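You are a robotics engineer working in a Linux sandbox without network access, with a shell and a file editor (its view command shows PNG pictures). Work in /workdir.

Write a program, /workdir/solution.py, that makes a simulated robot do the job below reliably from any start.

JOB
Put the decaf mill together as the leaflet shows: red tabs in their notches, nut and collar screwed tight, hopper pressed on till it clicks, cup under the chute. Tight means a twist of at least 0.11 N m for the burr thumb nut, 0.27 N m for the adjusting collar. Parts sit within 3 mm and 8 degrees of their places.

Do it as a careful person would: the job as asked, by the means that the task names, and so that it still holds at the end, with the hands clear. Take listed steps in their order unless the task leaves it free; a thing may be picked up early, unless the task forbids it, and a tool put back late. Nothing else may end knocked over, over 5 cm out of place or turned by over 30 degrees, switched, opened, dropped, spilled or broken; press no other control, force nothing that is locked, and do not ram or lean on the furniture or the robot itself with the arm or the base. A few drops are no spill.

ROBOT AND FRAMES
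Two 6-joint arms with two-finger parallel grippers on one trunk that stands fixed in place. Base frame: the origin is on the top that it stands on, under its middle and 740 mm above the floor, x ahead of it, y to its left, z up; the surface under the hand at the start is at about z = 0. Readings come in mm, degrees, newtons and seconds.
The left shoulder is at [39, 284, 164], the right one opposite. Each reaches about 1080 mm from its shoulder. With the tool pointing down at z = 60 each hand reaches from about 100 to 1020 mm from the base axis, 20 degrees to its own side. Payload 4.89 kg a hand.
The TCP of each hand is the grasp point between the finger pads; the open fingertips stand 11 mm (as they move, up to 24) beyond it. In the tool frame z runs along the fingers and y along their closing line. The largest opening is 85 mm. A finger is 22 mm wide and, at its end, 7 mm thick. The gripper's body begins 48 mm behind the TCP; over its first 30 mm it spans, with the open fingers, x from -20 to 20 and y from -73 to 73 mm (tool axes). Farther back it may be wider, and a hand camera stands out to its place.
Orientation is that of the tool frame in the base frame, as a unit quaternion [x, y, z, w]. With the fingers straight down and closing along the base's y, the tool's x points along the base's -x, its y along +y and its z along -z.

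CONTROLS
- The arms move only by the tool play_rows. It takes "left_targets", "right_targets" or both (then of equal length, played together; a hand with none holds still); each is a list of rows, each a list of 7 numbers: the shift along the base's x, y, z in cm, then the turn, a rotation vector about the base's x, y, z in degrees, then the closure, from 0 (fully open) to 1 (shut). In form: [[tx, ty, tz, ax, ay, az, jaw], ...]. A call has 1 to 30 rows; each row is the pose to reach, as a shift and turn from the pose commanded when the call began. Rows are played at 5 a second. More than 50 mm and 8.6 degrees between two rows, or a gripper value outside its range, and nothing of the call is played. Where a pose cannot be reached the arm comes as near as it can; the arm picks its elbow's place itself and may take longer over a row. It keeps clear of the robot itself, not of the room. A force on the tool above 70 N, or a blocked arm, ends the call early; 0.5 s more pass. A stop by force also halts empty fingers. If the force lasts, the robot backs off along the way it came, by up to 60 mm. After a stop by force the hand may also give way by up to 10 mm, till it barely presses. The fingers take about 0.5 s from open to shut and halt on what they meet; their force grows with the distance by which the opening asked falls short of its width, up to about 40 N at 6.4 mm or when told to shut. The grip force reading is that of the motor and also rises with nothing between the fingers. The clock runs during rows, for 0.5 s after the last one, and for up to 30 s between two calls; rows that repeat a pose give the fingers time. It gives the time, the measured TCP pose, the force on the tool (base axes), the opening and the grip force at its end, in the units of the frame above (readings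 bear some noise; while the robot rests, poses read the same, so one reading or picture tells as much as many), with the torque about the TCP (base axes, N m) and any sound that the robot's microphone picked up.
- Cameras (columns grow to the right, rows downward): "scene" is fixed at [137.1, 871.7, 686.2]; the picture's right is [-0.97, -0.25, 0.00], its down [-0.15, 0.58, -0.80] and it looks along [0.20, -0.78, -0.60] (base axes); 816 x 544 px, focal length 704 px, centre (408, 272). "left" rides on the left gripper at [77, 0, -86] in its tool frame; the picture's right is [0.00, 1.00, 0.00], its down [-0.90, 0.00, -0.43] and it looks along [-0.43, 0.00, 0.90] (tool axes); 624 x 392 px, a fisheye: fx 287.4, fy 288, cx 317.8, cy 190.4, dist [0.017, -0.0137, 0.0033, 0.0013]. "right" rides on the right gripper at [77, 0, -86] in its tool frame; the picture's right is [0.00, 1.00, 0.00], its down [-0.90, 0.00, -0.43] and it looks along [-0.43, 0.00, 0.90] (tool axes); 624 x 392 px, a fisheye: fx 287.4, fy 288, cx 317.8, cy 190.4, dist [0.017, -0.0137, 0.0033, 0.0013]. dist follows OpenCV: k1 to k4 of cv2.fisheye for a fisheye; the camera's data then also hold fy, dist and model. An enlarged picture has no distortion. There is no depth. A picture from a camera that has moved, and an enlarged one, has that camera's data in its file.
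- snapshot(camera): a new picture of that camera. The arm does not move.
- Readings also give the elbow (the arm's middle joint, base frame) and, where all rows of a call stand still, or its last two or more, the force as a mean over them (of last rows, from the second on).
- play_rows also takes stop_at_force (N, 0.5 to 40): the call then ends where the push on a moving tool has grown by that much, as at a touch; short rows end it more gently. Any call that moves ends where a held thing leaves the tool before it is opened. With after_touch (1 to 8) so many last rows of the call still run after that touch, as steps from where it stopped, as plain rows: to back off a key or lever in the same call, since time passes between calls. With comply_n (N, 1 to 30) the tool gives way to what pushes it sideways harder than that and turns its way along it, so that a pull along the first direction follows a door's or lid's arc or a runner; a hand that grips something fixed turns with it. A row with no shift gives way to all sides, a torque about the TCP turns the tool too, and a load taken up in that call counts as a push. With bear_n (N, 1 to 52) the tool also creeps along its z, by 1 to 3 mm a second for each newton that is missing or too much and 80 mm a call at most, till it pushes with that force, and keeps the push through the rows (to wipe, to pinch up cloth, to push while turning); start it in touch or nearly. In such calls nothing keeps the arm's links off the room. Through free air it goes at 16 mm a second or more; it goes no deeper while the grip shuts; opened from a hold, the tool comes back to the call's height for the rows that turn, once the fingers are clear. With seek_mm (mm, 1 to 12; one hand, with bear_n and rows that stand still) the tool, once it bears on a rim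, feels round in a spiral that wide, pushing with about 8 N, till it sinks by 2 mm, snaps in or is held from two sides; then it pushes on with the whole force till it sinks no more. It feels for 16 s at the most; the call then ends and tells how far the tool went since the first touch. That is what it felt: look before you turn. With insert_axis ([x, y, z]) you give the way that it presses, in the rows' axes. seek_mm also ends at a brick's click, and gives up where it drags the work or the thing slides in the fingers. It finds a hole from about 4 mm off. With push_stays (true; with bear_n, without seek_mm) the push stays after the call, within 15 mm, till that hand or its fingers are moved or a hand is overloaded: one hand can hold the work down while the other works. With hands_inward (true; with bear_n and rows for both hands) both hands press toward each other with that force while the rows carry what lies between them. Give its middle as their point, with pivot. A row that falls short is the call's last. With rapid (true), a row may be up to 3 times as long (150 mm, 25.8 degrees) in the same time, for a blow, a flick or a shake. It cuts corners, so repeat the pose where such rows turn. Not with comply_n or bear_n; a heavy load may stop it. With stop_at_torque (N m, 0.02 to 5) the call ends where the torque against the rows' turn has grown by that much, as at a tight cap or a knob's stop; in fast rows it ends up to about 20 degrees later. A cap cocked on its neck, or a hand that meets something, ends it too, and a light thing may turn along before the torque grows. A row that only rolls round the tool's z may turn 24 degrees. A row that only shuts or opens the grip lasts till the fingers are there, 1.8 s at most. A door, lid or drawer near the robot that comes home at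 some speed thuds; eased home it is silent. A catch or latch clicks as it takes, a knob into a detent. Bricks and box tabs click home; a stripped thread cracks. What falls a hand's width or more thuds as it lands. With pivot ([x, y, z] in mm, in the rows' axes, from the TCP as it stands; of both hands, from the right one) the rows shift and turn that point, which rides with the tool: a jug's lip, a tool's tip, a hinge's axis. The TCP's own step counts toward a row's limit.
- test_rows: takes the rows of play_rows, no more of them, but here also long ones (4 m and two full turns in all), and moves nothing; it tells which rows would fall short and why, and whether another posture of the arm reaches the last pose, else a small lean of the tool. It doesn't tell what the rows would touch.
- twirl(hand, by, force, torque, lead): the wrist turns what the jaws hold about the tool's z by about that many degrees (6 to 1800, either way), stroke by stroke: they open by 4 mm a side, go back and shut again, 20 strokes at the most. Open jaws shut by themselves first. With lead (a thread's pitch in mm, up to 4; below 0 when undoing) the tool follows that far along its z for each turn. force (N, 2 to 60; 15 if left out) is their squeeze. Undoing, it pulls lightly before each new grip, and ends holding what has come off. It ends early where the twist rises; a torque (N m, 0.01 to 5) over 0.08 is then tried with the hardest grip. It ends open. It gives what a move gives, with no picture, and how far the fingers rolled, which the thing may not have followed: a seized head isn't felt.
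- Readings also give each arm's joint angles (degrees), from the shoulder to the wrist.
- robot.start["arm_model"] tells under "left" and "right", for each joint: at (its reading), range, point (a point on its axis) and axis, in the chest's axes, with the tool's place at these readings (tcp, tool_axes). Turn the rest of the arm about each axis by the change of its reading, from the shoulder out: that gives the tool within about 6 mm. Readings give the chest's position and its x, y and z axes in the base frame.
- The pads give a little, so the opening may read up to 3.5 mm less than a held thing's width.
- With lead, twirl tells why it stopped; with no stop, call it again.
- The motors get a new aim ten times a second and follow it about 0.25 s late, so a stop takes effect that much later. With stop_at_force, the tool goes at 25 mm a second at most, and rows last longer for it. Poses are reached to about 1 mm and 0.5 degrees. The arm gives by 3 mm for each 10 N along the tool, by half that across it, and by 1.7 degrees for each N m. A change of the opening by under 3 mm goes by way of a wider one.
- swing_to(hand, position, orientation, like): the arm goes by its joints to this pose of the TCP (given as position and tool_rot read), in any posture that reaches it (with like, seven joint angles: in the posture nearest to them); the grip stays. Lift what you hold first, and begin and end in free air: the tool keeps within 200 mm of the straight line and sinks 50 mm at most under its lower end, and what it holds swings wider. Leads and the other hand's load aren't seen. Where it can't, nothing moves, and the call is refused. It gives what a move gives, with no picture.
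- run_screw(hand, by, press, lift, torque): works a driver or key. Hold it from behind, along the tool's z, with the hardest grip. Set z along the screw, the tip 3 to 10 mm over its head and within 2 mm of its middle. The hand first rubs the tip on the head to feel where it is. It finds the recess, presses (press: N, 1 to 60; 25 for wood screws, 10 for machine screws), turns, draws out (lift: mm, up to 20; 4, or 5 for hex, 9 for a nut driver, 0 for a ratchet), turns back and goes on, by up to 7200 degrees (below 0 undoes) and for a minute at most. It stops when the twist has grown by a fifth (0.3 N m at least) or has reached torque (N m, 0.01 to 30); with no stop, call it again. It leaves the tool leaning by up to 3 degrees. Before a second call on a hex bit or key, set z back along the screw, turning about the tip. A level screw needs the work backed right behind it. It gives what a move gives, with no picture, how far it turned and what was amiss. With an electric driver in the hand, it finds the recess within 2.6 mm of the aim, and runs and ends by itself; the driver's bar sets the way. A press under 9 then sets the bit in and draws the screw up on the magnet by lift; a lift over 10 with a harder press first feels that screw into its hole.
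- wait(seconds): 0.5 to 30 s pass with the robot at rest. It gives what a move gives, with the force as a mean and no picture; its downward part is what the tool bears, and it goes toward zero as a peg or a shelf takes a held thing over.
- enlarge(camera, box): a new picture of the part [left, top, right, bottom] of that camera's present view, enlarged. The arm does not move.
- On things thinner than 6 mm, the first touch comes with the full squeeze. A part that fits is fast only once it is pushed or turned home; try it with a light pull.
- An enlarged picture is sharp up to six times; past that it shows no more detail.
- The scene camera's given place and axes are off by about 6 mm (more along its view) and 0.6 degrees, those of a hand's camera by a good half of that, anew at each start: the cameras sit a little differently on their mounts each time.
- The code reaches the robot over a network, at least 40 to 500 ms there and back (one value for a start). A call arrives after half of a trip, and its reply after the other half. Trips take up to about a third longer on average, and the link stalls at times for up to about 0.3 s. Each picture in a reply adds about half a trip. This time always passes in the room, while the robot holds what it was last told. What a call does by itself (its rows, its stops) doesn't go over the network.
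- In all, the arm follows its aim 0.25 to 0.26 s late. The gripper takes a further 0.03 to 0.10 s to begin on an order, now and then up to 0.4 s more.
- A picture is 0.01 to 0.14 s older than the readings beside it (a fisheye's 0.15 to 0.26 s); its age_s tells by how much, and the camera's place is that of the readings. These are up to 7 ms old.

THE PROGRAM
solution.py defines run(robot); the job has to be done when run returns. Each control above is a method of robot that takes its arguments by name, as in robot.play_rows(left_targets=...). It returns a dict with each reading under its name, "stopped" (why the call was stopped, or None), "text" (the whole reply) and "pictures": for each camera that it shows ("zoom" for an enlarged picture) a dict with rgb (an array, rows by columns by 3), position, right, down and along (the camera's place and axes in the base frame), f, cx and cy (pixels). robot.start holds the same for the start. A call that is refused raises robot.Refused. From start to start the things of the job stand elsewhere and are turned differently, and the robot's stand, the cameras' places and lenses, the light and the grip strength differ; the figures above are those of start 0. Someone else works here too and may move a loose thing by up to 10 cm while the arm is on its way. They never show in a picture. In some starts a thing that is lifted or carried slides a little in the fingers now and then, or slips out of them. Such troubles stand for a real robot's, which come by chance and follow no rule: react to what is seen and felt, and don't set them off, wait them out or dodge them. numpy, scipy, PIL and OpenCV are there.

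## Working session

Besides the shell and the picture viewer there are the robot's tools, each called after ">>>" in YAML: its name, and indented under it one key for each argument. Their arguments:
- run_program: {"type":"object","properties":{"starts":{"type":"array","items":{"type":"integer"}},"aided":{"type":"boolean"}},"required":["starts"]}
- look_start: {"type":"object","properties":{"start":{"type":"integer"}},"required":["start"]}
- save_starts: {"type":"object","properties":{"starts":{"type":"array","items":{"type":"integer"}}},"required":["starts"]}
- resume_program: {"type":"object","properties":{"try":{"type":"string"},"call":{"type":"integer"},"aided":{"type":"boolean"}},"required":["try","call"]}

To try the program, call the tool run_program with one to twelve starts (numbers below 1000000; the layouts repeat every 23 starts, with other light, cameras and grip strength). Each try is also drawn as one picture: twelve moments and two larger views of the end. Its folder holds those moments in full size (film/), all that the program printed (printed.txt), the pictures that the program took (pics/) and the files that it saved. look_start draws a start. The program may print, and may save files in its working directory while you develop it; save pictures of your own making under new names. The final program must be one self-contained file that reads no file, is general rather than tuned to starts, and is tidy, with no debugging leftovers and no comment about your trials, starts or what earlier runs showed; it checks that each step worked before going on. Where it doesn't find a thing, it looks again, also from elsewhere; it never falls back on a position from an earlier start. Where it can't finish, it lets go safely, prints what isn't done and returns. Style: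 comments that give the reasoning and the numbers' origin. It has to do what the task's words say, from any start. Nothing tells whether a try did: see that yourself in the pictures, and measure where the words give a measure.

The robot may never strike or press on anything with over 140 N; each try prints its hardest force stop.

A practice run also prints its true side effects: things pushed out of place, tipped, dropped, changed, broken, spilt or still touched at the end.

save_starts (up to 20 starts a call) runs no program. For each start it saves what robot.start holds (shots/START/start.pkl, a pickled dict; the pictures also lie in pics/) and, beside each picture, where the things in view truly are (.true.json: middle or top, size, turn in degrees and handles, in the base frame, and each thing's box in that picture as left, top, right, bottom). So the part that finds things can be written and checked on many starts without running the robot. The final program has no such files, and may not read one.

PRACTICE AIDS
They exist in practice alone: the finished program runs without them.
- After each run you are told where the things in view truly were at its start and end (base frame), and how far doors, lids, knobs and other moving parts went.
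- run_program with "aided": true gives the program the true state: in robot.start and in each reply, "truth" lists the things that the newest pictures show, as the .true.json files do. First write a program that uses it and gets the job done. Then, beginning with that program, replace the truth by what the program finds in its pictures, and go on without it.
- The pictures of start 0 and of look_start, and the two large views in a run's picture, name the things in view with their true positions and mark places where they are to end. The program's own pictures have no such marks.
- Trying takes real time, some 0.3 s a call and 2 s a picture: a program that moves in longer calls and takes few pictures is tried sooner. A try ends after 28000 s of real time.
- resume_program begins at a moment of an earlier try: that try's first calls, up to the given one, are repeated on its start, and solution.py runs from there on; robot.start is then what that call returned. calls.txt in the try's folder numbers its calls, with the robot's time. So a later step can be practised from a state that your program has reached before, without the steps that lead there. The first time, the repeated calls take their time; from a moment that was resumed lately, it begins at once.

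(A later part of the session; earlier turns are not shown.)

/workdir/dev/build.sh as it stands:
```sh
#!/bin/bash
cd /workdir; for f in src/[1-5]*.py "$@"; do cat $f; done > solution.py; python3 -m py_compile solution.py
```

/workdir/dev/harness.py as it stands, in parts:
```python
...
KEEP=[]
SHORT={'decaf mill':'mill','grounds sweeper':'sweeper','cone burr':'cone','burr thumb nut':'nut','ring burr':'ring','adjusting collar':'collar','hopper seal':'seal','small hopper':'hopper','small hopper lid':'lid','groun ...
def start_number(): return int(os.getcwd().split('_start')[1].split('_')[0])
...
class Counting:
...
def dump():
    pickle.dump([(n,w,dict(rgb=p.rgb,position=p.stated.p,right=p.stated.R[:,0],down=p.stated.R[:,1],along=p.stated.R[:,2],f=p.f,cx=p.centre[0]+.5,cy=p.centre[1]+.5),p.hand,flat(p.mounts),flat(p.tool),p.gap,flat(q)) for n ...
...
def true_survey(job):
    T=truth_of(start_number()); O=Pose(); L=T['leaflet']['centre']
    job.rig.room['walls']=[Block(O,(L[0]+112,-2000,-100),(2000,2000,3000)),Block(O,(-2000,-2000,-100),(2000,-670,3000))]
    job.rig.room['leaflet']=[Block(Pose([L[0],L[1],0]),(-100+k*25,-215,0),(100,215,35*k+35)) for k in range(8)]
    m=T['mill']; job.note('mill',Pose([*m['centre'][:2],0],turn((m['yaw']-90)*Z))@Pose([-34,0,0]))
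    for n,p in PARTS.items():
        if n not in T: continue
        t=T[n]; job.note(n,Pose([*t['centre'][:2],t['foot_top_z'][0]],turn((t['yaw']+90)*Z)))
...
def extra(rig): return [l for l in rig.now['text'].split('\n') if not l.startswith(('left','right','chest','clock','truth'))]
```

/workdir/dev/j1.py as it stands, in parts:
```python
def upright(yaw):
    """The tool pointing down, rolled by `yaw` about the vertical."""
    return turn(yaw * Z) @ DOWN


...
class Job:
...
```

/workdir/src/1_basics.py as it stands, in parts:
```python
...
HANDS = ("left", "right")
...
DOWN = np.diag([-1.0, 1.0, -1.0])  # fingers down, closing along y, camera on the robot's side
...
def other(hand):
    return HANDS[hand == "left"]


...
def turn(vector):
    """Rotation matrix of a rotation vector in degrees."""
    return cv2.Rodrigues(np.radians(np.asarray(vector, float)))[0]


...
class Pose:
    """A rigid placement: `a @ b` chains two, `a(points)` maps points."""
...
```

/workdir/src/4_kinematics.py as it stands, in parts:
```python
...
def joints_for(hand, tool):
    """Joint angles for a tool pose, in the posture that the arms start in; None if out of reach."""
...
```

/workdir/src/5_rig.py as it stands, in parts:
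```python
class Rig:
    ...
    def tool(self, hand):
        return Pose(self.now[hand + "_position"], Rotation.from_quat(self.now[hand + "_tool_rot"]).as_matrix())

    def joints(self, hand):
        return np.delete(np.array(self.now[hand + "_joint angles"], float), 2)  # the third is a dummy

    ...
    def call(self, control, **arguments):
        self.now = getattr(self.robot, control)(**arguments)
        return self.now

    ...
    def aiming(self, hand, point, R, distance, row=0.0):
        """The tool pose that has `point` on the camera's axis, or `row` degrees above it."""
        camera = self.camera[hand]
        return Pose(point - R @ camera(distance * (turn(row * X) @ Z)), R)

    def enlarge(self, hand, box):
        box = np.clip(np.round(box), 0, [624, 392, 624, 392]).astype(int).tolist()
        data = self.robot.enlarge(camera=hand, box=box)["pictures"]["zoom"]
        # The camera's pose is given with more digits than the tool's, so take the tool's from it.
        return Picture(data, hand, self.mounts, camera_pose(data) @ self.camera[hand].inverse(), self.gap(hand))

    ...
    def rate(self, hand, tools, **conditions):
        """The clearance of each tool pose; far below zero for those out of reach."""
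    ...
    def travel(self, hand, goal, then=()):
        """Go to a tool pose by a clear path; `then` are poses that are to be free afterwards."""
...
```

View /workdir/view/a.jpg

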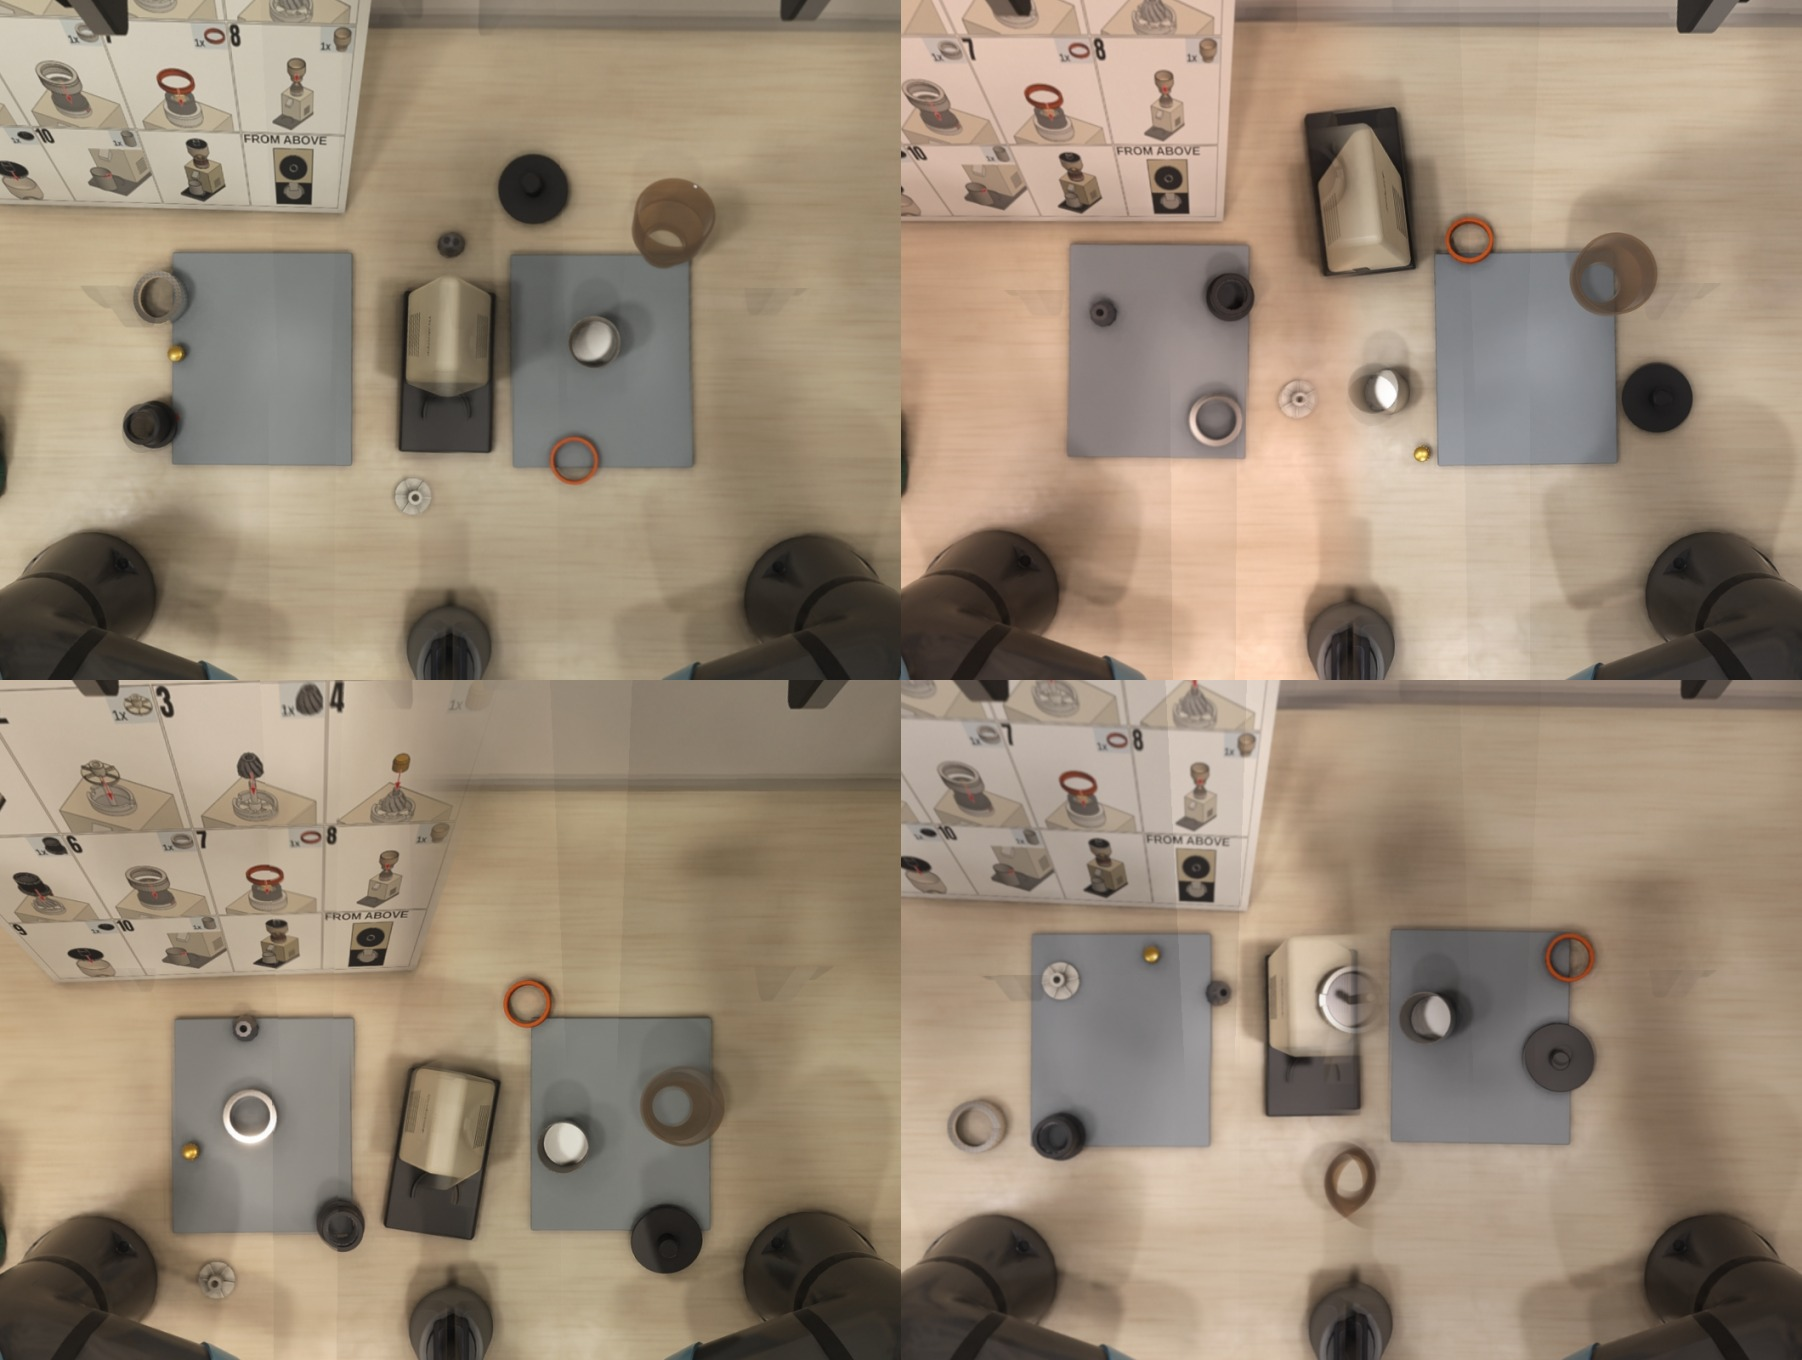

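```bash
cd /workdir && cat > dev/r2.py <<'EOF'
def run(robot):
    job=Job(Counting(robot)); rig=job.rig; true_survey(job)
    T={SHORT[t['name']]:t for t in rig.call('wait',seconds=.5)['truth'] if t['name'] in SHORT}
    try:
        for h,(x,y,t) in (('left',(440,170,-5)),('right',(440,-170,-5)),('right',(300,-170,20)),('left',(300,170,20))):
            rig.travel(h,Pose((x,y,380),turn(t*Y)@DOWN))
            for box in ((98,0,338,240),(298,0,538,240)): KEEP.append(('survey',{k:rig.joints(k).tolist() for k in HANDS},rig.enlarge(h,box),Pose()))
            T.update({SHORT[t['name']]:t for t in rig.call('wait',seconds=.5)['truth'] if t['name'] in SHORT})
        pickle.dump(T,open('truth.pkl','wb'))
        todo={6:('sweeper','right'),10:('lid','left'),12:('collar','left'),17:('cup','left')}.get(start_number()%23)
        if todo:
            name,h=todo; middle=np.array(T[name]['centre'])
            yaws=np.arange(-180,180,30); V=[rig.aiming(h,middle,upright(y),200) for y in yaws]; c=rig.rate(h,V,partner=False)
            q6=np.array([joints_for(h,v)[5] if k>0 else 0 for v,k in zip(V,c)]); ok=c>15
            V=[V[i] for i in np.argsort(q6) if ok[i] and abs(q6[i])<130]
            for v in V:
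                try: rig.travel(h,v); print('ok',joints_for(h,v))
                except Trouble as e:
                    print(name,e,'\n want',v.p,joints_for(h,v),'\n got',rig.tool(h).p,rig.joints(h),rig.joints(other(h)),extra(rig))
    finally: dump()
EOF
dev/build.sh dev/j1.py dev/harness.py dev/r2.py
```

```text
(no output)
```

>>> run_program:
  starts: [1,2,3,7,8,9,11,13,29,33,35,40]
  aided: true

```text
start 1: the program ran to its end; ended at 15 s after 17 calls; force stops 0; side effects: none; picture: runs/021_start1/film.png
truly, at the start (base frame, mm): decaf mill middle [269.0, -50.0, 84.0], turned -93.0 degrees; grounds sweeper middle [151.0, 279.0, 7.0], turned -114.0 degrees; cone burr middle [370.0, 165.0, 17.0], turned 51.0 degrees; ring burr middle [379.0, 350.0, 18.0], turned -88.0 degrees; hopper seal middle [271.0, 64.0, 12.0], turned 142.0 degrees; small hopper lid middle [191.0, -288.0, 18.0], turned -65.0 degrees; grounds cup middle [178.0, -180.0, 28.0], turned -23.0 degrees; burr thumb nut middle [431.0, -66.0, 7.0], turned -26.0 degrees; adjusting collar middle [144.0, 123.0, 9.0], turned 47.0 degrees; small hopper middle [436.0, -327.0, 44.0], turned -74.0 degrees; mill leaflet middle [603.0, 210.0, 133.0], turned -87.0 degrees; mill fittings board middle [349.0, -252.0, 4.0], turned -94.0 degrees; mill parts board middle [340.0, 170.0, 4.0], turned -90.0 degrees
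truly, at the end (base frame, mm): decaf mill middle [269.0, -50.0, 84.0], turned -93.0 degrees; grounds sweeper middle [151.0, 279.0, 7.0], turned -114.0 degrees; cone burr middle [370.0, 165.0, 17.0], turned 51.0 degrees; ring burr middle [379.0, 350.0, 18.0], turned -88.0 degrees; hopper seal middle [271.0, 64.0, 12.0], turned 142.0 degrees; small hopper lid middle [191.0, -288.0, 18.0], turned -65.0 degrees; grounds cup middle [178.0, -180.0, 28.0], turned -23.0 degrees; burr thumb nut middle [431.0, -66.0, 7.0], turned -26.0 degrees; adjusting collar middle [144.0, 123.0, 9.0], turned 47.0 degrees; small hopper middle [436.0, -327.0, 44.0], turned -74.0 degrees; mill parts board middle [340.0, 170.0, 4.0], turned -90.0 degrees; mill fittings board middle [349.0, -252.0, 4.0], turned -94.0 degrees; mill leaflet middle [603.0, 210.0, 133.0], turned -87.0 degrees

start 2: the program ran to its end; ended at 15 s after 17 calls; force stops 0; side effects: none; picture: runs/021_start2/film.png
truly, at the start (base frame, mm): decaf mill middle [345.0, -38.0, 84.0], turned -92.0 degrees; grounds sweeper middle [398.0, 263.0, 15.0], turned -126.0 degrees; cone burr middle [146.0, 75.0, 9.0], turned -5.0 degrees; ring burr middle [173.0, 2.0, 18.0], turned 61.0 degrees; hopper seal middle [267.0, -376.0, 9.0], turned -5.0 degrees; small hopper lid middle [224.0, -160.0, 22.0], turned -1.0 degrees; grounds cup middle [322.0, -170.0, 36.0], turned 112.0 degrees; burr thumb nut middle [368.0, 184.0, 15.0], turned 164.0 degrees; adjusting collar middle [288.0, 216.0, 17.0], turned 63.0 degrees; small hopper middle [441.0, -160.0, 44.0], turned -83.0 degrees; mill fittings board middle [340.0, -250.0, 4.0], turned -90.0 degrees; mill leaflet middle [598.0, 256.0, 133.0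], turned -94.0 degrees; mill parts board middle [340.0, 170.0, 4.0], turned -90.0 degrees
truly, at the end (base frame, mm): decaf mill middle [345.0, -38.0, 84.0], turned -92.0 degrees; grounds sweeper middle [398.0, 263.0, 15.0], turned -126.0 degrees; cone burr middle [146.0, 75.0, 9.0], turned -5.0 degrees; ring burr middle [173.0, 2.0, 18.0], turned 61.0 degrees; hopper seal middle [267.0, -376.0, 9.0], turned -5.0 degrees; small hopper lid middle [224.0, -160.0, 22.0], turned -1.0 degrees; grounds cup middle [322.0, -170.0, 36.0], turned 112.0 degrees; burr thumb nut middle [368.0, 184.0, 15.0], turned 164.0 degrees; adjusting collar middle [288.0, 216.0, 17.0], turned 63.0 degrees; small hopper middle [441.0, -160.0, 44.0], turned -83.0 degrees; mill parts board middle [340.0, 170.0, 4.0], turned -90.0 degrees; mill fittings board middle [340.0, -250.0, 4.0], turned -90.0 degrees; mill leaflet middle [598.0, 256.0, 133.0], turned -94.0 degrees

start 3: the program ran to its end; ended at 18 s after 17 calls; force stops 0; side effects: none; picture: runs/021_start3/film.png
truly, at the start (base frame, mm): decaf mill middle [308.0, -30.0, 84.0], turned -88.0 degrees; grounds sweeper middle [230.0, 97.0, 15.0], turned -24.0 degrees; cone burr middle [447.0, -27.0, 9.0], turned -108.0 degrees; ring burr middle [360.0, 83.0, 26.0], turned 5.0 degrees; hopper seal middle [500.0, -126.0, 5.0], turned 90.0 degrees; small hopper lid middle [267.0, -360.0, 21.0], turned 104.0 degrees; grounds cup middle [155.0, -185.0, 28.0], turned 103.0 degrees; burr thumb nut middle [443.0, -96.0, 7.0], turned 44.0 degrees; adjusting collar middle [333.0, 208.0, 17.0], turned 142.0 degrees; small hopper middle [435.0, -299.0, 44.0], turned -132.0 degrees; mill leaflet middle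 [594.0, 215.0, 133.0], turned -87.0 degrees; mill parts board middle [344.0, 176.0, 4.0], turned -92.0 degrees; mill fittings board middle [340.0, -250.0, 4.0], turned -90.0 degrees
truly, at the end (base frame, mm): decaf mill middle [308.0, -30.0, 84.0], turned -88.0 degrees; grounds sweeper middle [230.0, 97.0, 15.0], turned -24.0 degrees; cone burr middle [447.0, -27.0, 9.0], turned -108.0 degrees; ring burr middle [360.0, 83.0, 26.0], turned 5.0 degrees; hopper seal middle [500.0, -126.0, 5.0], turned 90.0 degrees; small hopper lid middle [267.0, -360.0, 21.0], turned 104.0 degrees; grounds cup middle [155.0, -185.0, 28.0], turned 103.0 degrees; burr thumb nut middle [443.0, -96.0, 7.0], turned 44.0 degrees; adjusting collar middle [333.0, 208.0, 17.0], turned 142.0 degrees; small hopper middle [435.0, -299.0, 44.0], turned -132.0 degrees; mill parts board middle [344.0, 176.0, 4.0], turned -92.0 degrees; mill fittings board middle [340.0, -250.0, 4.0], turned -90.0 degrees; mill leaflet middle [594.0, 215.0, 133.0], turned -87.0 degrees

start 7: the program ran to its end; ended at 16 s after 17 calls; force stops 0; side effects: none; picture: runs/021_start7/film.png
truly, at the start (base frame, mm): decaf mill middle [340.0, 10.0, 84.0], turned -90.0 degrees; grounds sweeper middle [268.0, 100.0, 15.0], turned 93.0 degrees; cone burr middle [142.0, 222.0, 9.0], turned 155.0 degrees; ring burr middle [346.0, 144.0, 26.0], turned -169.0 degrees; hopper seal middle [196.0, -280.0, 9.0], turned 6.0 degrees; small hopper lid middle [296.0, -299.0, 22.0], turned 76.0 degrees; grounds cup middle [497.0, -36.0, 28.0], turned 38.0 degrees; burr thumb nut middle [144.0, 288.0, 7.0], turned -168.0 degrees; adjusting collar middle [243.0, 378.0, 9.0], turned 92.0 degrees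; small hopper middle [450.0, -239.0, 44.0], turned 38.0 degrees; mill leaflet middle [612.0, 345.0, 133.0], turned -90.0 degrees; mill fittings board middle [340.0, -200.0, 4.0], turned -90.0 degrees; mill parts board middle [339.0, 204.0, 4.0], turned -90.0 degrees
truly, at the end (base frame, mm): decaf mill middle [340.0, 10.0, 84.0], turned -90.0 degrees; grounds sweeper middle [268.0, 100.0, 15.0], turned 93.0 degrees; cone burr middle [142.0, 222.0, 9.0], turned 155.0 degrees; ring burr middle [346.0, 144.0, 26.0], turned -169.0 degrees; hopper seal middle [196.0, -280.0, 9.0], turned 6.0 degrees; small hopper lid middle [296.0, -299.0, 22.0], turned 76.0 degrees; grounds cup middle [497.0, -36.0, 28.0], turned 38.0 degrees; burr thumb nut middle [144.0, 288.0, 7.0], turned -168.0 degrees; adjusting collar middle [243.0, 378.0, 9.0], turned 92.0 degrees; small hopper middle [450.0, -239.0, 44.0], turned 38.0 degrees; mill parts board middle [339.0, 204.0, 4.0], turned -90.0 degrees; mill fittings board middle [340.0, -200.0, 4.0], turned -90.0 degrees

start 8: the program ran to its end; ended at 20 s after 17 calls; force stops 0; side effects: none; picture: runs/021_start8/film.png
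truly, at the start (base frame, mm): decaf mill middle [240.0, 10.0, 84.0], turned -90.0 degrees; grounds sweeper middle [76.0, 90.0, 7.0], turned 41.0 degrees; cone burr middle [42.0, 172.0, 9.0], turned 25.0 degrees; ring burr middle [93.0, 270.0, 22.0], turned 7.0 degrees; hopper seal middle [123.0, -103.0, 13.0], turned 90.0 degrees; small hopper lid middle [128.0, -245.0, 22.0], turned 32.0 degrees; grounds cup middle [257.0, -166.0, 36.0], turned 153.0 degrees; burr thumb nut middle [179.0, 145.0, 15.0], turned -14.0 degrees; adjusting collar middle [309.0, 162.0, 17.0], turned -49.0 degrees; small hopper middle [388.0, -251.0, 40.0], turned -149.0 degrees; mill leaflet middle [510.0, 338.0, 133.0], turned -88.0 degrees; mill parts board middle [240.0, 220.0, 4.0], turned -90.0 degrees
truly, at the end (base frame, mm): decaf mill middle [240.0, 10.0, 84.0], turned -90.0 degrees; grounds sweeper middle [76.0, 90.0, 7.0], turned 41.0 degrees; cone burr middle [42.0, 172.0, 9.0], turned 25.0 degrees; ring burr middle [93.0, 270.0, 22.0], turned 7.0 degrees; hopper seal middle [123.0, -103.0, 13.0], turned 90.0 degrees; small hopper lid middle [128.0, -245.0, 22.0], turned 32.0 degrees; grounds cup middle [257.0, -166.0, 36.0], turned 153.0 degrees; burr thumb nut middle [179.0, 145.0, 15.0], turned -14.0 degrees; adjusting collar middle [309.0, 162.0, 17.0], turned -49.0 degrees; small hopper middle [388.0, -251.0, 40.0], turned -149.0 degrees; mill parts board middle [240.0, 220.0, 4.0], turned -90.0 degrees; mill fittings board middle [231.0, -193.0, 4.0], turned -86.0 degrees; mill leaflet middle [510.0, 338.0, 133.0], turned -88.0 degrees

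start 9: the program ran to its end; ended at 16 s after 17 calls; force stops 0; side effects: none; picture: runs/021_start9/film.png
truly, at the start (base frame, mm): decaf mill middle [331.0, 19.0, 84.0], turned -94.0 degrees; grounds sweeper middle [210.0, -118.0, 14.0], turned -169.0 degrees; cone burr middle [278.0, 182.0, 17.0], turned -7.0 degrees; ring burr middle [279.0, 350.0, 22.0], turned 113.0 degrees; hopper seal middle [182.0, -9.0, 5.0], turned -74.0 degrees; small hopper lid middle [297.0, -109.0, 22.0], turned 98.0 degrees; grounds cup middle [202.0, -288.0, 33.0], turned -164.0 degrees; burr thumb nut middle [459.0, 127.0, 15.0], turned -114.0 degrees; adjusting collar middle [154.0, 208.0, 9.0], turned 166.0 degrees; small hopper middle [407.0, -294.0, 44.0], turned -61.0 degrees; mill leaflet middle [602.0, 327.0, 133.0], turned -90.0 degrees; mill fittings board middle [340.0, -200.0, 4.0], turned -90.0 degrees
truly, at the end (base frame, mm): decaf mill middle [331.0, 19.0, 84.0], turned -94.0 degrees; grounds sweeper middle [210.0, -118.0, 14.0], turned -169.0 degrees; cone burr middle [278.0, 182.0, 17.0], turned -7.0 degrees; ring burr middle [279.0, 350.0, 22.0], turned 113.0 degrees; hopper seal middle [182.0, -9.0, 5.0], turned -74.0 degrees; small hopper lid middle [297.0, -109.0, 22.0], turned 98.0 degrees; grounds cup middle [202.0, -288.0, 33.0], turned -164.0 degrees; burr thumb nut middle [459.0, 127.0, 15.0], turned -114.0 degrees; adjusting collar middle [154.0, 208.0, 9.0], turned 166.0 degrees; small hopper middle [407.0, -294.0, 44.0], turned -61.0 degrees; mill fittings board middle [340.0, -200.0, 4.0], turned -90.0 degrees; mill parts board middle [340.0, 220.0, 4.0], turned -90.0 degrees; mill leaflet middle [602.0, 327.0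, 133.0], turned -90.0 degrees

start 11: the program ran to its end; ended at 15 s after 17 calls; force stops 0; side effects: none; picture: runs/021_start11/film.png
truly, at the start (base frame, mm): decaf mill middle [328.0, -43.0, 84.0], turned -88.0 degrees; grounds sweeper middle [468.0, -27.0, 7.0], turned -102.0 degrees; cone burr middle [287.0, 137.0, 17.0], turned -18.0 degrees; ring burr middle [356.0, 187.0, 26.0], turned -16.0 degrees; hopper seal middle [166.0, -63.0, 5.0], turned -92.0 degrees; small hopper lid middle [276.0, -366.0, 20.0], turned 122.0 degrees; grounds cup middle [232.0, 69.0, 36.0], turned -21.0 degrees; burr thumb nut middle [323.0, 303.0, 7.0], turned 58.0 degrees; adjusting collar middle [155.0, 166.0, 9.0], turned 33.0 degrees; small hopper middle [461.0, -172.0, 44.0], turned 55.0 degrees; mill leaflet middle [600.0, 258.0, 133.0], turned -88.0 degrees; mill fittings board middle [340.0, -250.0, 4.0], turned -90.0 degrees
truly, at the end (base frame, mm): decaf mill middle [328.0, -43.0, 84.0], turned -88.0 degrees; grounds sweeper middle [468.0, -27.0, 7.0], turned -102.0 degrees; cone burr middle [287.0, 137.0, 17.0], turned -18.0 degrees; ring burr middle [356.0, 187.0, 26.0], turned -16.0 degrees; hopper seal middle [166.0, -63.0, 5.0], turned -92.0 degrees; small hopper lid middle [276.0, -366.0, 20.0], turned 122.0 degrees; grounds cup middle [232.0, 69.0, 36.0], turned -21.0 degrees; burr thumb nut middle [323.0, 303.0, 7.0], turned 58.0 degrees; adjusting collar middle [155.0, 166.0, 9.0], turned 33.0 degrees; small hopper middle [461.0, -172.0, 44.0], turned 55.0 degrees; mill parts board middle [340.0, 170.0, 4.0], turned -90.0 degrees; mill fittings board middle [340.0, -250.0, 4.0], turned -90.0 degrees; mill leaflet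 middle [600.0, 258.0, 133.0], turned -88.0 degrees

start 13: the program ran to its end; ended at 16 s after 17 calls; force stops 0; side effects: none; picture: runs/021_start13/film.png
truly, at the start (base frame, mm): decaf mill middle [460.0, -66.0, 84.0], turned 88.0 degrees; grounds sweeper middle [138.0, -189.0, 7.0], turned 80.0 degrees; cone burr middle [424.0, 251.0, 17.0], turned -40.0 degrees; ring burr middle [333.0, 323.0, 18.0], turned -97.0 degrees; hopper seal middle [166.0, 0.0, 5.0], turned 55.0 degrees; small hopper lid middle [356.0, -255.0, 22.0], turned -101.0 degrees; grounds cup middle [177.0, -98.0, 28.0], turned 175.0 degrees; burr thumb nut middle [383.0, 32.0, 7.0], turned -2.0 degrees; adjusting collar middle [291.0, 114.0, 17.0], turned -28.0 degrees; small hopper middle [551.0, -316.0, 36.0], turned 144.0 degrees; mill leaflet middle [614.0, 218.0, 133.0], turned -91.0 degrees; mill parts board middle [331.0, 172.0, 4.0], turned -88.0 degrees; mill fittings board middle [333.0, -259.0, 4.0], turned -92.0 degrees
truly, at the end (base frame, mm): decaf mill middle [460.0, -66.0, 84.0], turned 88.0 degrees; grounds sweeper middle [138.0, -189.0, 7.0], turned 80.0 degrees; cone burr middle [424.0, 251.0, 17.0], turned -40.0 degrees; ring burr middle [333.0, 323.0, 18.0], turned -97.0 degrees; hopper seal middle [166.0, 0.0, 5.0], turned 55.0 degrees; small hopper lid middle [356.0, -255.0, 22.0], turned -101.0 degrees; grounds cup middle [177.0, -98.0, 28.0], turned 175.0 degrees; burr thumb nut middle [383.0, 32.0, 7.0], turned -2.0 degrees; adjusting collar middle [291.0, 114.0, 17.0], turned -28.0 degrees; small hopper middle [551.0, -316.0, 36.0], turned 144.0 degrees; mill parts board middle [331.0, 172.0, 4.0], turned -88.0 degrees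; mill fittings board middle [333.0, -259.0, 4.0], turned -92.0 degrees; mill leaflet middle [614.0, 218.0, 133.0], turned -91.0 degrees

start 29: the program ran to its end; ended at 30 s after 19 calls; force stops 0; side effects: none; picture: runs/021_start29/film.png
truly, at the start (base frame, mm): decaf mill middle [207.0, 10.0, 84.0], turned -100.0 degrees; grounds sweeper middle [59.0, 275.0, 7.0], turned 22.0 degrees; cone burr middle [352.0, 241.0, 17.0], turned -143.0 degrees; ring burr middle [129.0, 130.0, 26.0], turned 90.0 degrees; hopper seal middle [380.0, -91.0, 9.0], turned -115.0 degrees; small hopper lid middle [105.0, -252.0, 20.0], turned -79.0 degrees; grounds cup middle [217.0, -137.0, 36.0], turned 144.0 degrees; burr thumb nut middle [211.0, 300.0, 15.0], turned 26.0 degrees; adjusting collar middle [251.0, 231.0, 17.0], turned 6.0 degrees; small hopper middle [260.0, -258.0, 44.0], turned -170.0 degrees; mill leaflet middle [510.0, 256.0, 133.0], turned -89.0 degrees
truly, at the end (base frame, mm): decaf mill middle [207.0, 10.0, 84.0], turned -100.0 degrees; grounds sweeper middle [59.0, 275.0, 7.0], turned 22.0 degrees; cone burr middle [352.0, 241.0, 17.0], turned -143.0 degrees; ring burr middle [129.0, 130.0, 26.0], turned 90.0 degrees; hopper seal middle [380.0, -91.0, 9.0], turned -115.0 degrees; small hopper lid middle [105.0, -252.0, 20.0], turned -79.0 degrees; grounds cup middle [217.0, -137.0, 36.0], turned 144.0 degrees; burr thumb nut middle [211.0, 300.0, 15.0], turned 26.0 degrees; adjusting collar middle [251.0, 231.0, 17.0], turned 6.0 degrees; small hopper middle [260.0, -258.0, 44.0], turned -170.0 degrees; mill parts board middle [240.0, 220.0, 4.0], turned -90.0 degrees; green t-shirt middle [153.0, 633.0, 44.0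]; mill leaflet middle [510.0, 256.0, 133.0], turned -89.0 degrees
sweeper the right arm did not get where it was sent (None) 
 want [ 69.18 274.36 100.98] [  78.12   33.04   83.84  116.89   90.   -101.88] 
 got [ 97.7 269.7 101.8] [ 75.7  32.7  84.3 116.7  89.9 -96.9] [ 75.  -35.  105.1  70.   90.   17.8] ['head pan, tilt: [-10.8, 65.7]']
sweeper the left arm cannot get out of the way 
 want [ 67.5  269.36 100.98] [ 78.17  32.43  84.87 117.29  90.   -71.83] 
 got [ 97.7 269.7 101.8] [ 75.7  32.7  84.3 116.7  89.9 -96.9] [ 75.  -35.  105.1  70.   90.   17.8] ['head pan, tilt: [-10.8, 65.7]']
sweeper the left arm cannot get out of the way 
 want [ 63.54 265.86 100.98] [ 78.44  32.    85.58 117.57  90.   -41.56] 
 got [ 97.7 269.7 101.8] [ 75.7  32.7  84.3 116.7  89.9 -96.9] [ 75.  -35.  105.1  70.   90.   17.8] ['head pan, tilt: [-10.8, 65.7]']
sweeper the left arm cannot get out of the way 
 want [ 58.36 264.82 100.98] [ 78.85  31.87  85.79 117.66  90.   -11.15] 
 got [ 97.7 269.7 101.8] [ 75.7  32.7  84.3 116.7  89.9 -96.9] [ 75.  -35.  105.1  70.   90.   17.8] ['head pan, tilt: [-10.8, 65.7]']
sweeper the left arm cannot get out of the way 
 want [ 53.36 266.5  100.98] [ 79.3   32.08  85.45 117.52  90.    19.3 ] 
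 got [ 97.7 269.7 101.8] [ 75.7  32.7  84.3 116.7  89.9 -96.9] [ 75.  -35.  105.1  70.   90.   17.8] ['head pan, tilt: [-10.8, 65.7]']
sweeper the left arm cannot get out of the way 
 want [ 49.86 270.46 100.98] [ 79.65  32.57  84.64 117.2   90.    49.65] 
 got [ 97.7 269.7 101.8] [ 75.7  32.7  84.3 116.7  89.9 -96.9] [ 75.  -35.  105.1  70.   90.   17.8] ['head pan, tilt: [-10.8, 65.7]']
sweeper the left arm cannot get out of the way 
 want [ 48.82 275.64 100.98] [ 79.82  33.21  83.57 116.78  90.    79.82] 
 got [ 97.7 269.7 101.8] [ 75.7  32.7  84.3 116.7  89.9 -96.9] [ 75.  -35.  105.1  70.   90.   17.8] ['head pan, tilt: [-10.8, 65.7]']
sweeper the left arm cannot get out of the way 
 want [ 50.5  280.64 100.98] [ 79.75  33.82  82.55 116.37  90.   109.75] 
 got [ 97.7 269.7 101.8] [ 75.7  32.7  84.3 116.7  89.9 -96.9] [ 75.  -35.  105.1  70.   90.   17.8] ['head pan, tilt: [-10.8, 65.7]']

start 33: the program ran to its end; ended at 39 s after 28 calls; force stops 0; side effects: none; picture: runs/021_start33/film.png
truly, at the start (base frame, mm): decaf mill middle [340.0, -22.0, 84.0], turned -87.0 degrees; grounds sweeper middle [198.0, -36.0, 7.0], turned -90.0 degrees; cone burr middle [394.0, 286.0, 14.0], turned 139.0 degrees; ring burr middle [225.0, 326.0, 18.0], turned -111.0 degrees; hopper seal middle [411.0, -305.0, 13.0], turned 95.0 degrees; small hopper lid middle [219.0, -389.0, 18.0], turned 76.0 degrees; grounds cup middle [486.0, -167.0, 32.0], turned 45.0 degrees; burr thumb nut middle [185.0, -168.0, 7.0], turned 116.0 degrees; adjusting collar middle [116.0, 160.0, 9.0], turned 61.0 degrees; small hopper middle [374.0, -202.0, 44.0], turned -58.0 degrees; mill leaflet middle [612.0, 272.0, 133.0], turned -92.0 degrees; mill fittings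 board middle [340.0, -250.0, 4.0], turned -90.0 degrees; mill parts board middle [340.0, 170.0, 4.0], turned -90.0 degrees
truly, at the end (base frame, mm): decaf mill middle [340.0, -22.0, 84.0], turned -87.0 degrees; grounds sweeper middle [198.0, -36.0, 7.0], turned -90.0 degrees; cone burr middle [394.0, 286.0, 14.0], turned 139.0 degrees; ring burr middle [225.0, 326.0, 18.0], turned -111.0 degrees; hopper seal middle [411.0, -305.0, 13.0], turned 95.0 degrees; small hopper lid middle [219.0, -389.0, 18.0], turned 76.0 degrees; grounds cup middle [486.0, -167.0, 32.0], turned 45.0 degrees; burr thumb nut middle [185.0, -168.0, 7.0], turned 116.0 degrees; adjusting collar middle [116.0, 160.0, 9.0], turned 61.0 degrees; small hopper middle [374.0, -202.0, 44.0], turned -58.0 degrees; mill fittings board middle [340.0, -250.0, 4.0], turned -90.0 degrees
ok [  68.94   51.2    49.95  101.15   90.   -111.06]
ok [ 68.89  50.39  51.46 101.85  90.   -81.11]
ok [ 69.01  49.7   52.74 102.43  90.   -50.99]
ok [ 69.27  49.31  53.45 102.76  90.   -20.73]
ok [ 69.6   49.32  53.43 102.75  90.     9.6 ]
ok [ 69.91  49.73  52.68 102.41  90.    39.91]
ok [ 70.12  50.43  51.38 101.81  90.    70.12]
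ok [ 70.16  51.24  49.87 101.11  90.   100.16]

start 35: the program ran to its end; ended at 31 s after 23 calls; force stops 0; side effects: none; picture: runs/021_start35/film.png
truly, at the start (base frame, mm): decaf mill middle [274.0, -3.0, 84.0], turned 97.0 degrees; grounds sweeper middle [149.0, 299.0, 15.0], turned 141.0 degrees; cone burr middle [252.0, 199.0, 17.0], turned -77.0 degrees; ring burr middle [12.0, 208.0, 18.0], turned 78.0 degrees; hopper seal middle [138.0, -125.0, 13.0], turned -87.0 degrees; small hopper lid middle [121.0, -255.0, 20.0], turned 42.0 degrees; grounds cup middle [292.0, -171.0, 36.0], turned -109.0 degrees; burr thumb nut middle [102.0, 53.0, 7.0], turned 66.0 degrees; adjusting collar middle [247.0, 315.0, 17.0], turned -75.0 degrees; small hopper middle [328.0, -314.0, 41.0], turned 155.0 degrees; mill leaflet middle [518.0, 268.0, 133.0], turned -90.0 degrees; mill fittings board middle [250.0, -197.0, 4.0], turned -87.0 degrees
truly, at the end (base frame, mm): decaf mill middle [274.0, -3.0, 84.0], turned 97.0 degrees; grounds sweeper middle [149.0, 299.0, 15.0], turned 141.0 degrees; cone burr middle [252.0, 199.0, 17.0], turned -77.0 degrees; ring burr middle [12.0, 208.0, 18.0], turned 78.0 degrees; hopper seal middle [138.0, -125.0, 13.0], turned -87.0 degrees; small hopper lid middle [121.0, -255.0, 20.0], turned 42.0 degrees; grounds cup middle [292.0, -171.0, 36.0], turned -109.0 degrees; burr thumb nut middle [102.0, 53.0, 7.0], turned 66.0 degrees; adjusting collar middle [247.0, 315.0, 17.0], turned -75.0 degrees; small hopper middle [328.0, -314.0, 41.0], turned 155.0 degrees; mill parts board middle [240.0, 220.0, 4.0], turned -90.0 degrees; mill leaflet middle [518.0, 268.0, 133.0], turned -90.0 degrees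; green t-shirt middle [153.0, 633.0, 44.0]; mill fittings board middle [250.0, -197.0, 4.0], turned -87.0 degrees
ok [ -12.72  -48.9   152.19  103.29   90.   -102.72]
ok [-12.6  -50.25 152.4  102.14  90.   -72.6 ]
collar the left arm did not get where it was sent (None) 
 want [238.42 319.7  111.28] [-11.55 -50.75 152.47 101.72  90.   -41.55] 
 got [248.9 322.  119.4] [-11.9 -47.9 150.7 102.2  89.8 -98.1] [ 18.7 -13.   93.8  61.7  84.   17.8] []
ok [ -6.67 -47.05 151.87 104.82  90.    53.33]
ok [ -6.09 -45.37 151.56 106.19  90.    83.91]
ok [ -6.38 -44.21 151.32 107.11  90.   113.62]

start 40: the program ran to its end; ended at 42 s after 28 calls; force stops 0; side effects: none; picture: runs/021_start40/film.png
truly, at the start (base frame, mm): decaf mill middle [286.0, 1.0, 84.0], turned -100.0 degrees; grounds sweeper middle [95.0, -44.0, 7.0], turned 24.0 degrees; cone burr middle [266.0, 338.0, 13.0], turned -149.0 degrees; ring burr middle [107.0, 155.0, 24.0], turned 114.0 degrees; hopper seal middle [103.0, -154.0, 10.0], turned 24.0 degrees; small hopper lid middle [168.0, -253.0, 22.0], turned -176.0 degrees; grounds cup middle [186.0, -357.0, 28.0], turned -153.0 degrees; burr thumb nut middle [307.0, 206.0, 15.0], turned -86.0 degrees; adjusting collar middle [173.0, 295.0, 17.0], turned 83.0 degrees; small hopper middle [366.0, -297.0, 42.0], turned -149.0 degrees; mill leaflet middle [512.0, 297.0, 133.0], turned -88.0 degrees; mill parts board middle [240.0, 220.0, 4.0], turned -90.0 degrees
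truly, at the end (base frame, mm): decaf mill middle [286.0, 1.0, 84.0], turned -100.0 degrees; grounds sweeper middle [95.0, -44.0, 7.0], turned 24.0 degrees; cone burr middle [266.0, 338.0, 13.0], turned -149.0 degrees; ring burr middle [107.0, 155.0, 24.0], turned 114.0 degrees; hopper seal middle [103.0, -154.0, 10.0], turned 24.0 degrees; small hopper lid middle [168.0, -253.0, 22.0], turned -176.0 degrees; grounds cup middle [186.0, -357.0, 28.0], turned -153.0 degrees; burr thumb nut middle [307.0, 206.0, 15.0], turned -86.0 degrees; adjusting collar middle [173.0, 295.0, 17.0], turned 83.0 degrees; small hopper middle [366.0, -297.0, 42.0], turned -149.0 degrees; mill fittings board middle [243.0, -207.0, 4.0], turned -89.0 degrees
ok [  70.36   44.63   60.45  105.08   90.   -109.64]
ok [ 70.34  43.93  61.7  105.63  90.   -79.66]
ok [ 70.49  43.37  62.69 106.07  90.   -49.51]
ok [ 70.78  43.1   63.19 106.28  90.   -19.22]
ok [ 71.12  43.17  63.05 106.22  90.    11.12]
cup the left arm did not get where it was sent (None) 
 want [ 178.18 -352.6   122.43] [ 71.43  43.59  62.32 105.9   90.    41.43] 
 got [ 188.7 -357.2  131.7] [ 70.8  43.3  61.8 106.5  90.   37.8] [ 29.3 -25.2  60.1  35.   90.   17. ] []
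ok [ 71.62  44.23  61.18 105.4   90.    71.62]
ok [ 71.63  44.93  59.93 104.85  90.   101.63]
```

```bash
cd /workdir && python3 - <<'EOF'
s=open('dev/r2.py').read()
s=s.replace("rig.joints(other(h)),extra(rig))","rig.joints(other(h)),[l for l in rig.now['text'].split('\\n') if not l.startswith('truth')],[k for k in rig.now]); break")
open('dev/r2.py','w').write(s)
EOF
dev/build.sh dev/j1.py dev/harness.py dev/r2.py
```

```text
(no output)
```

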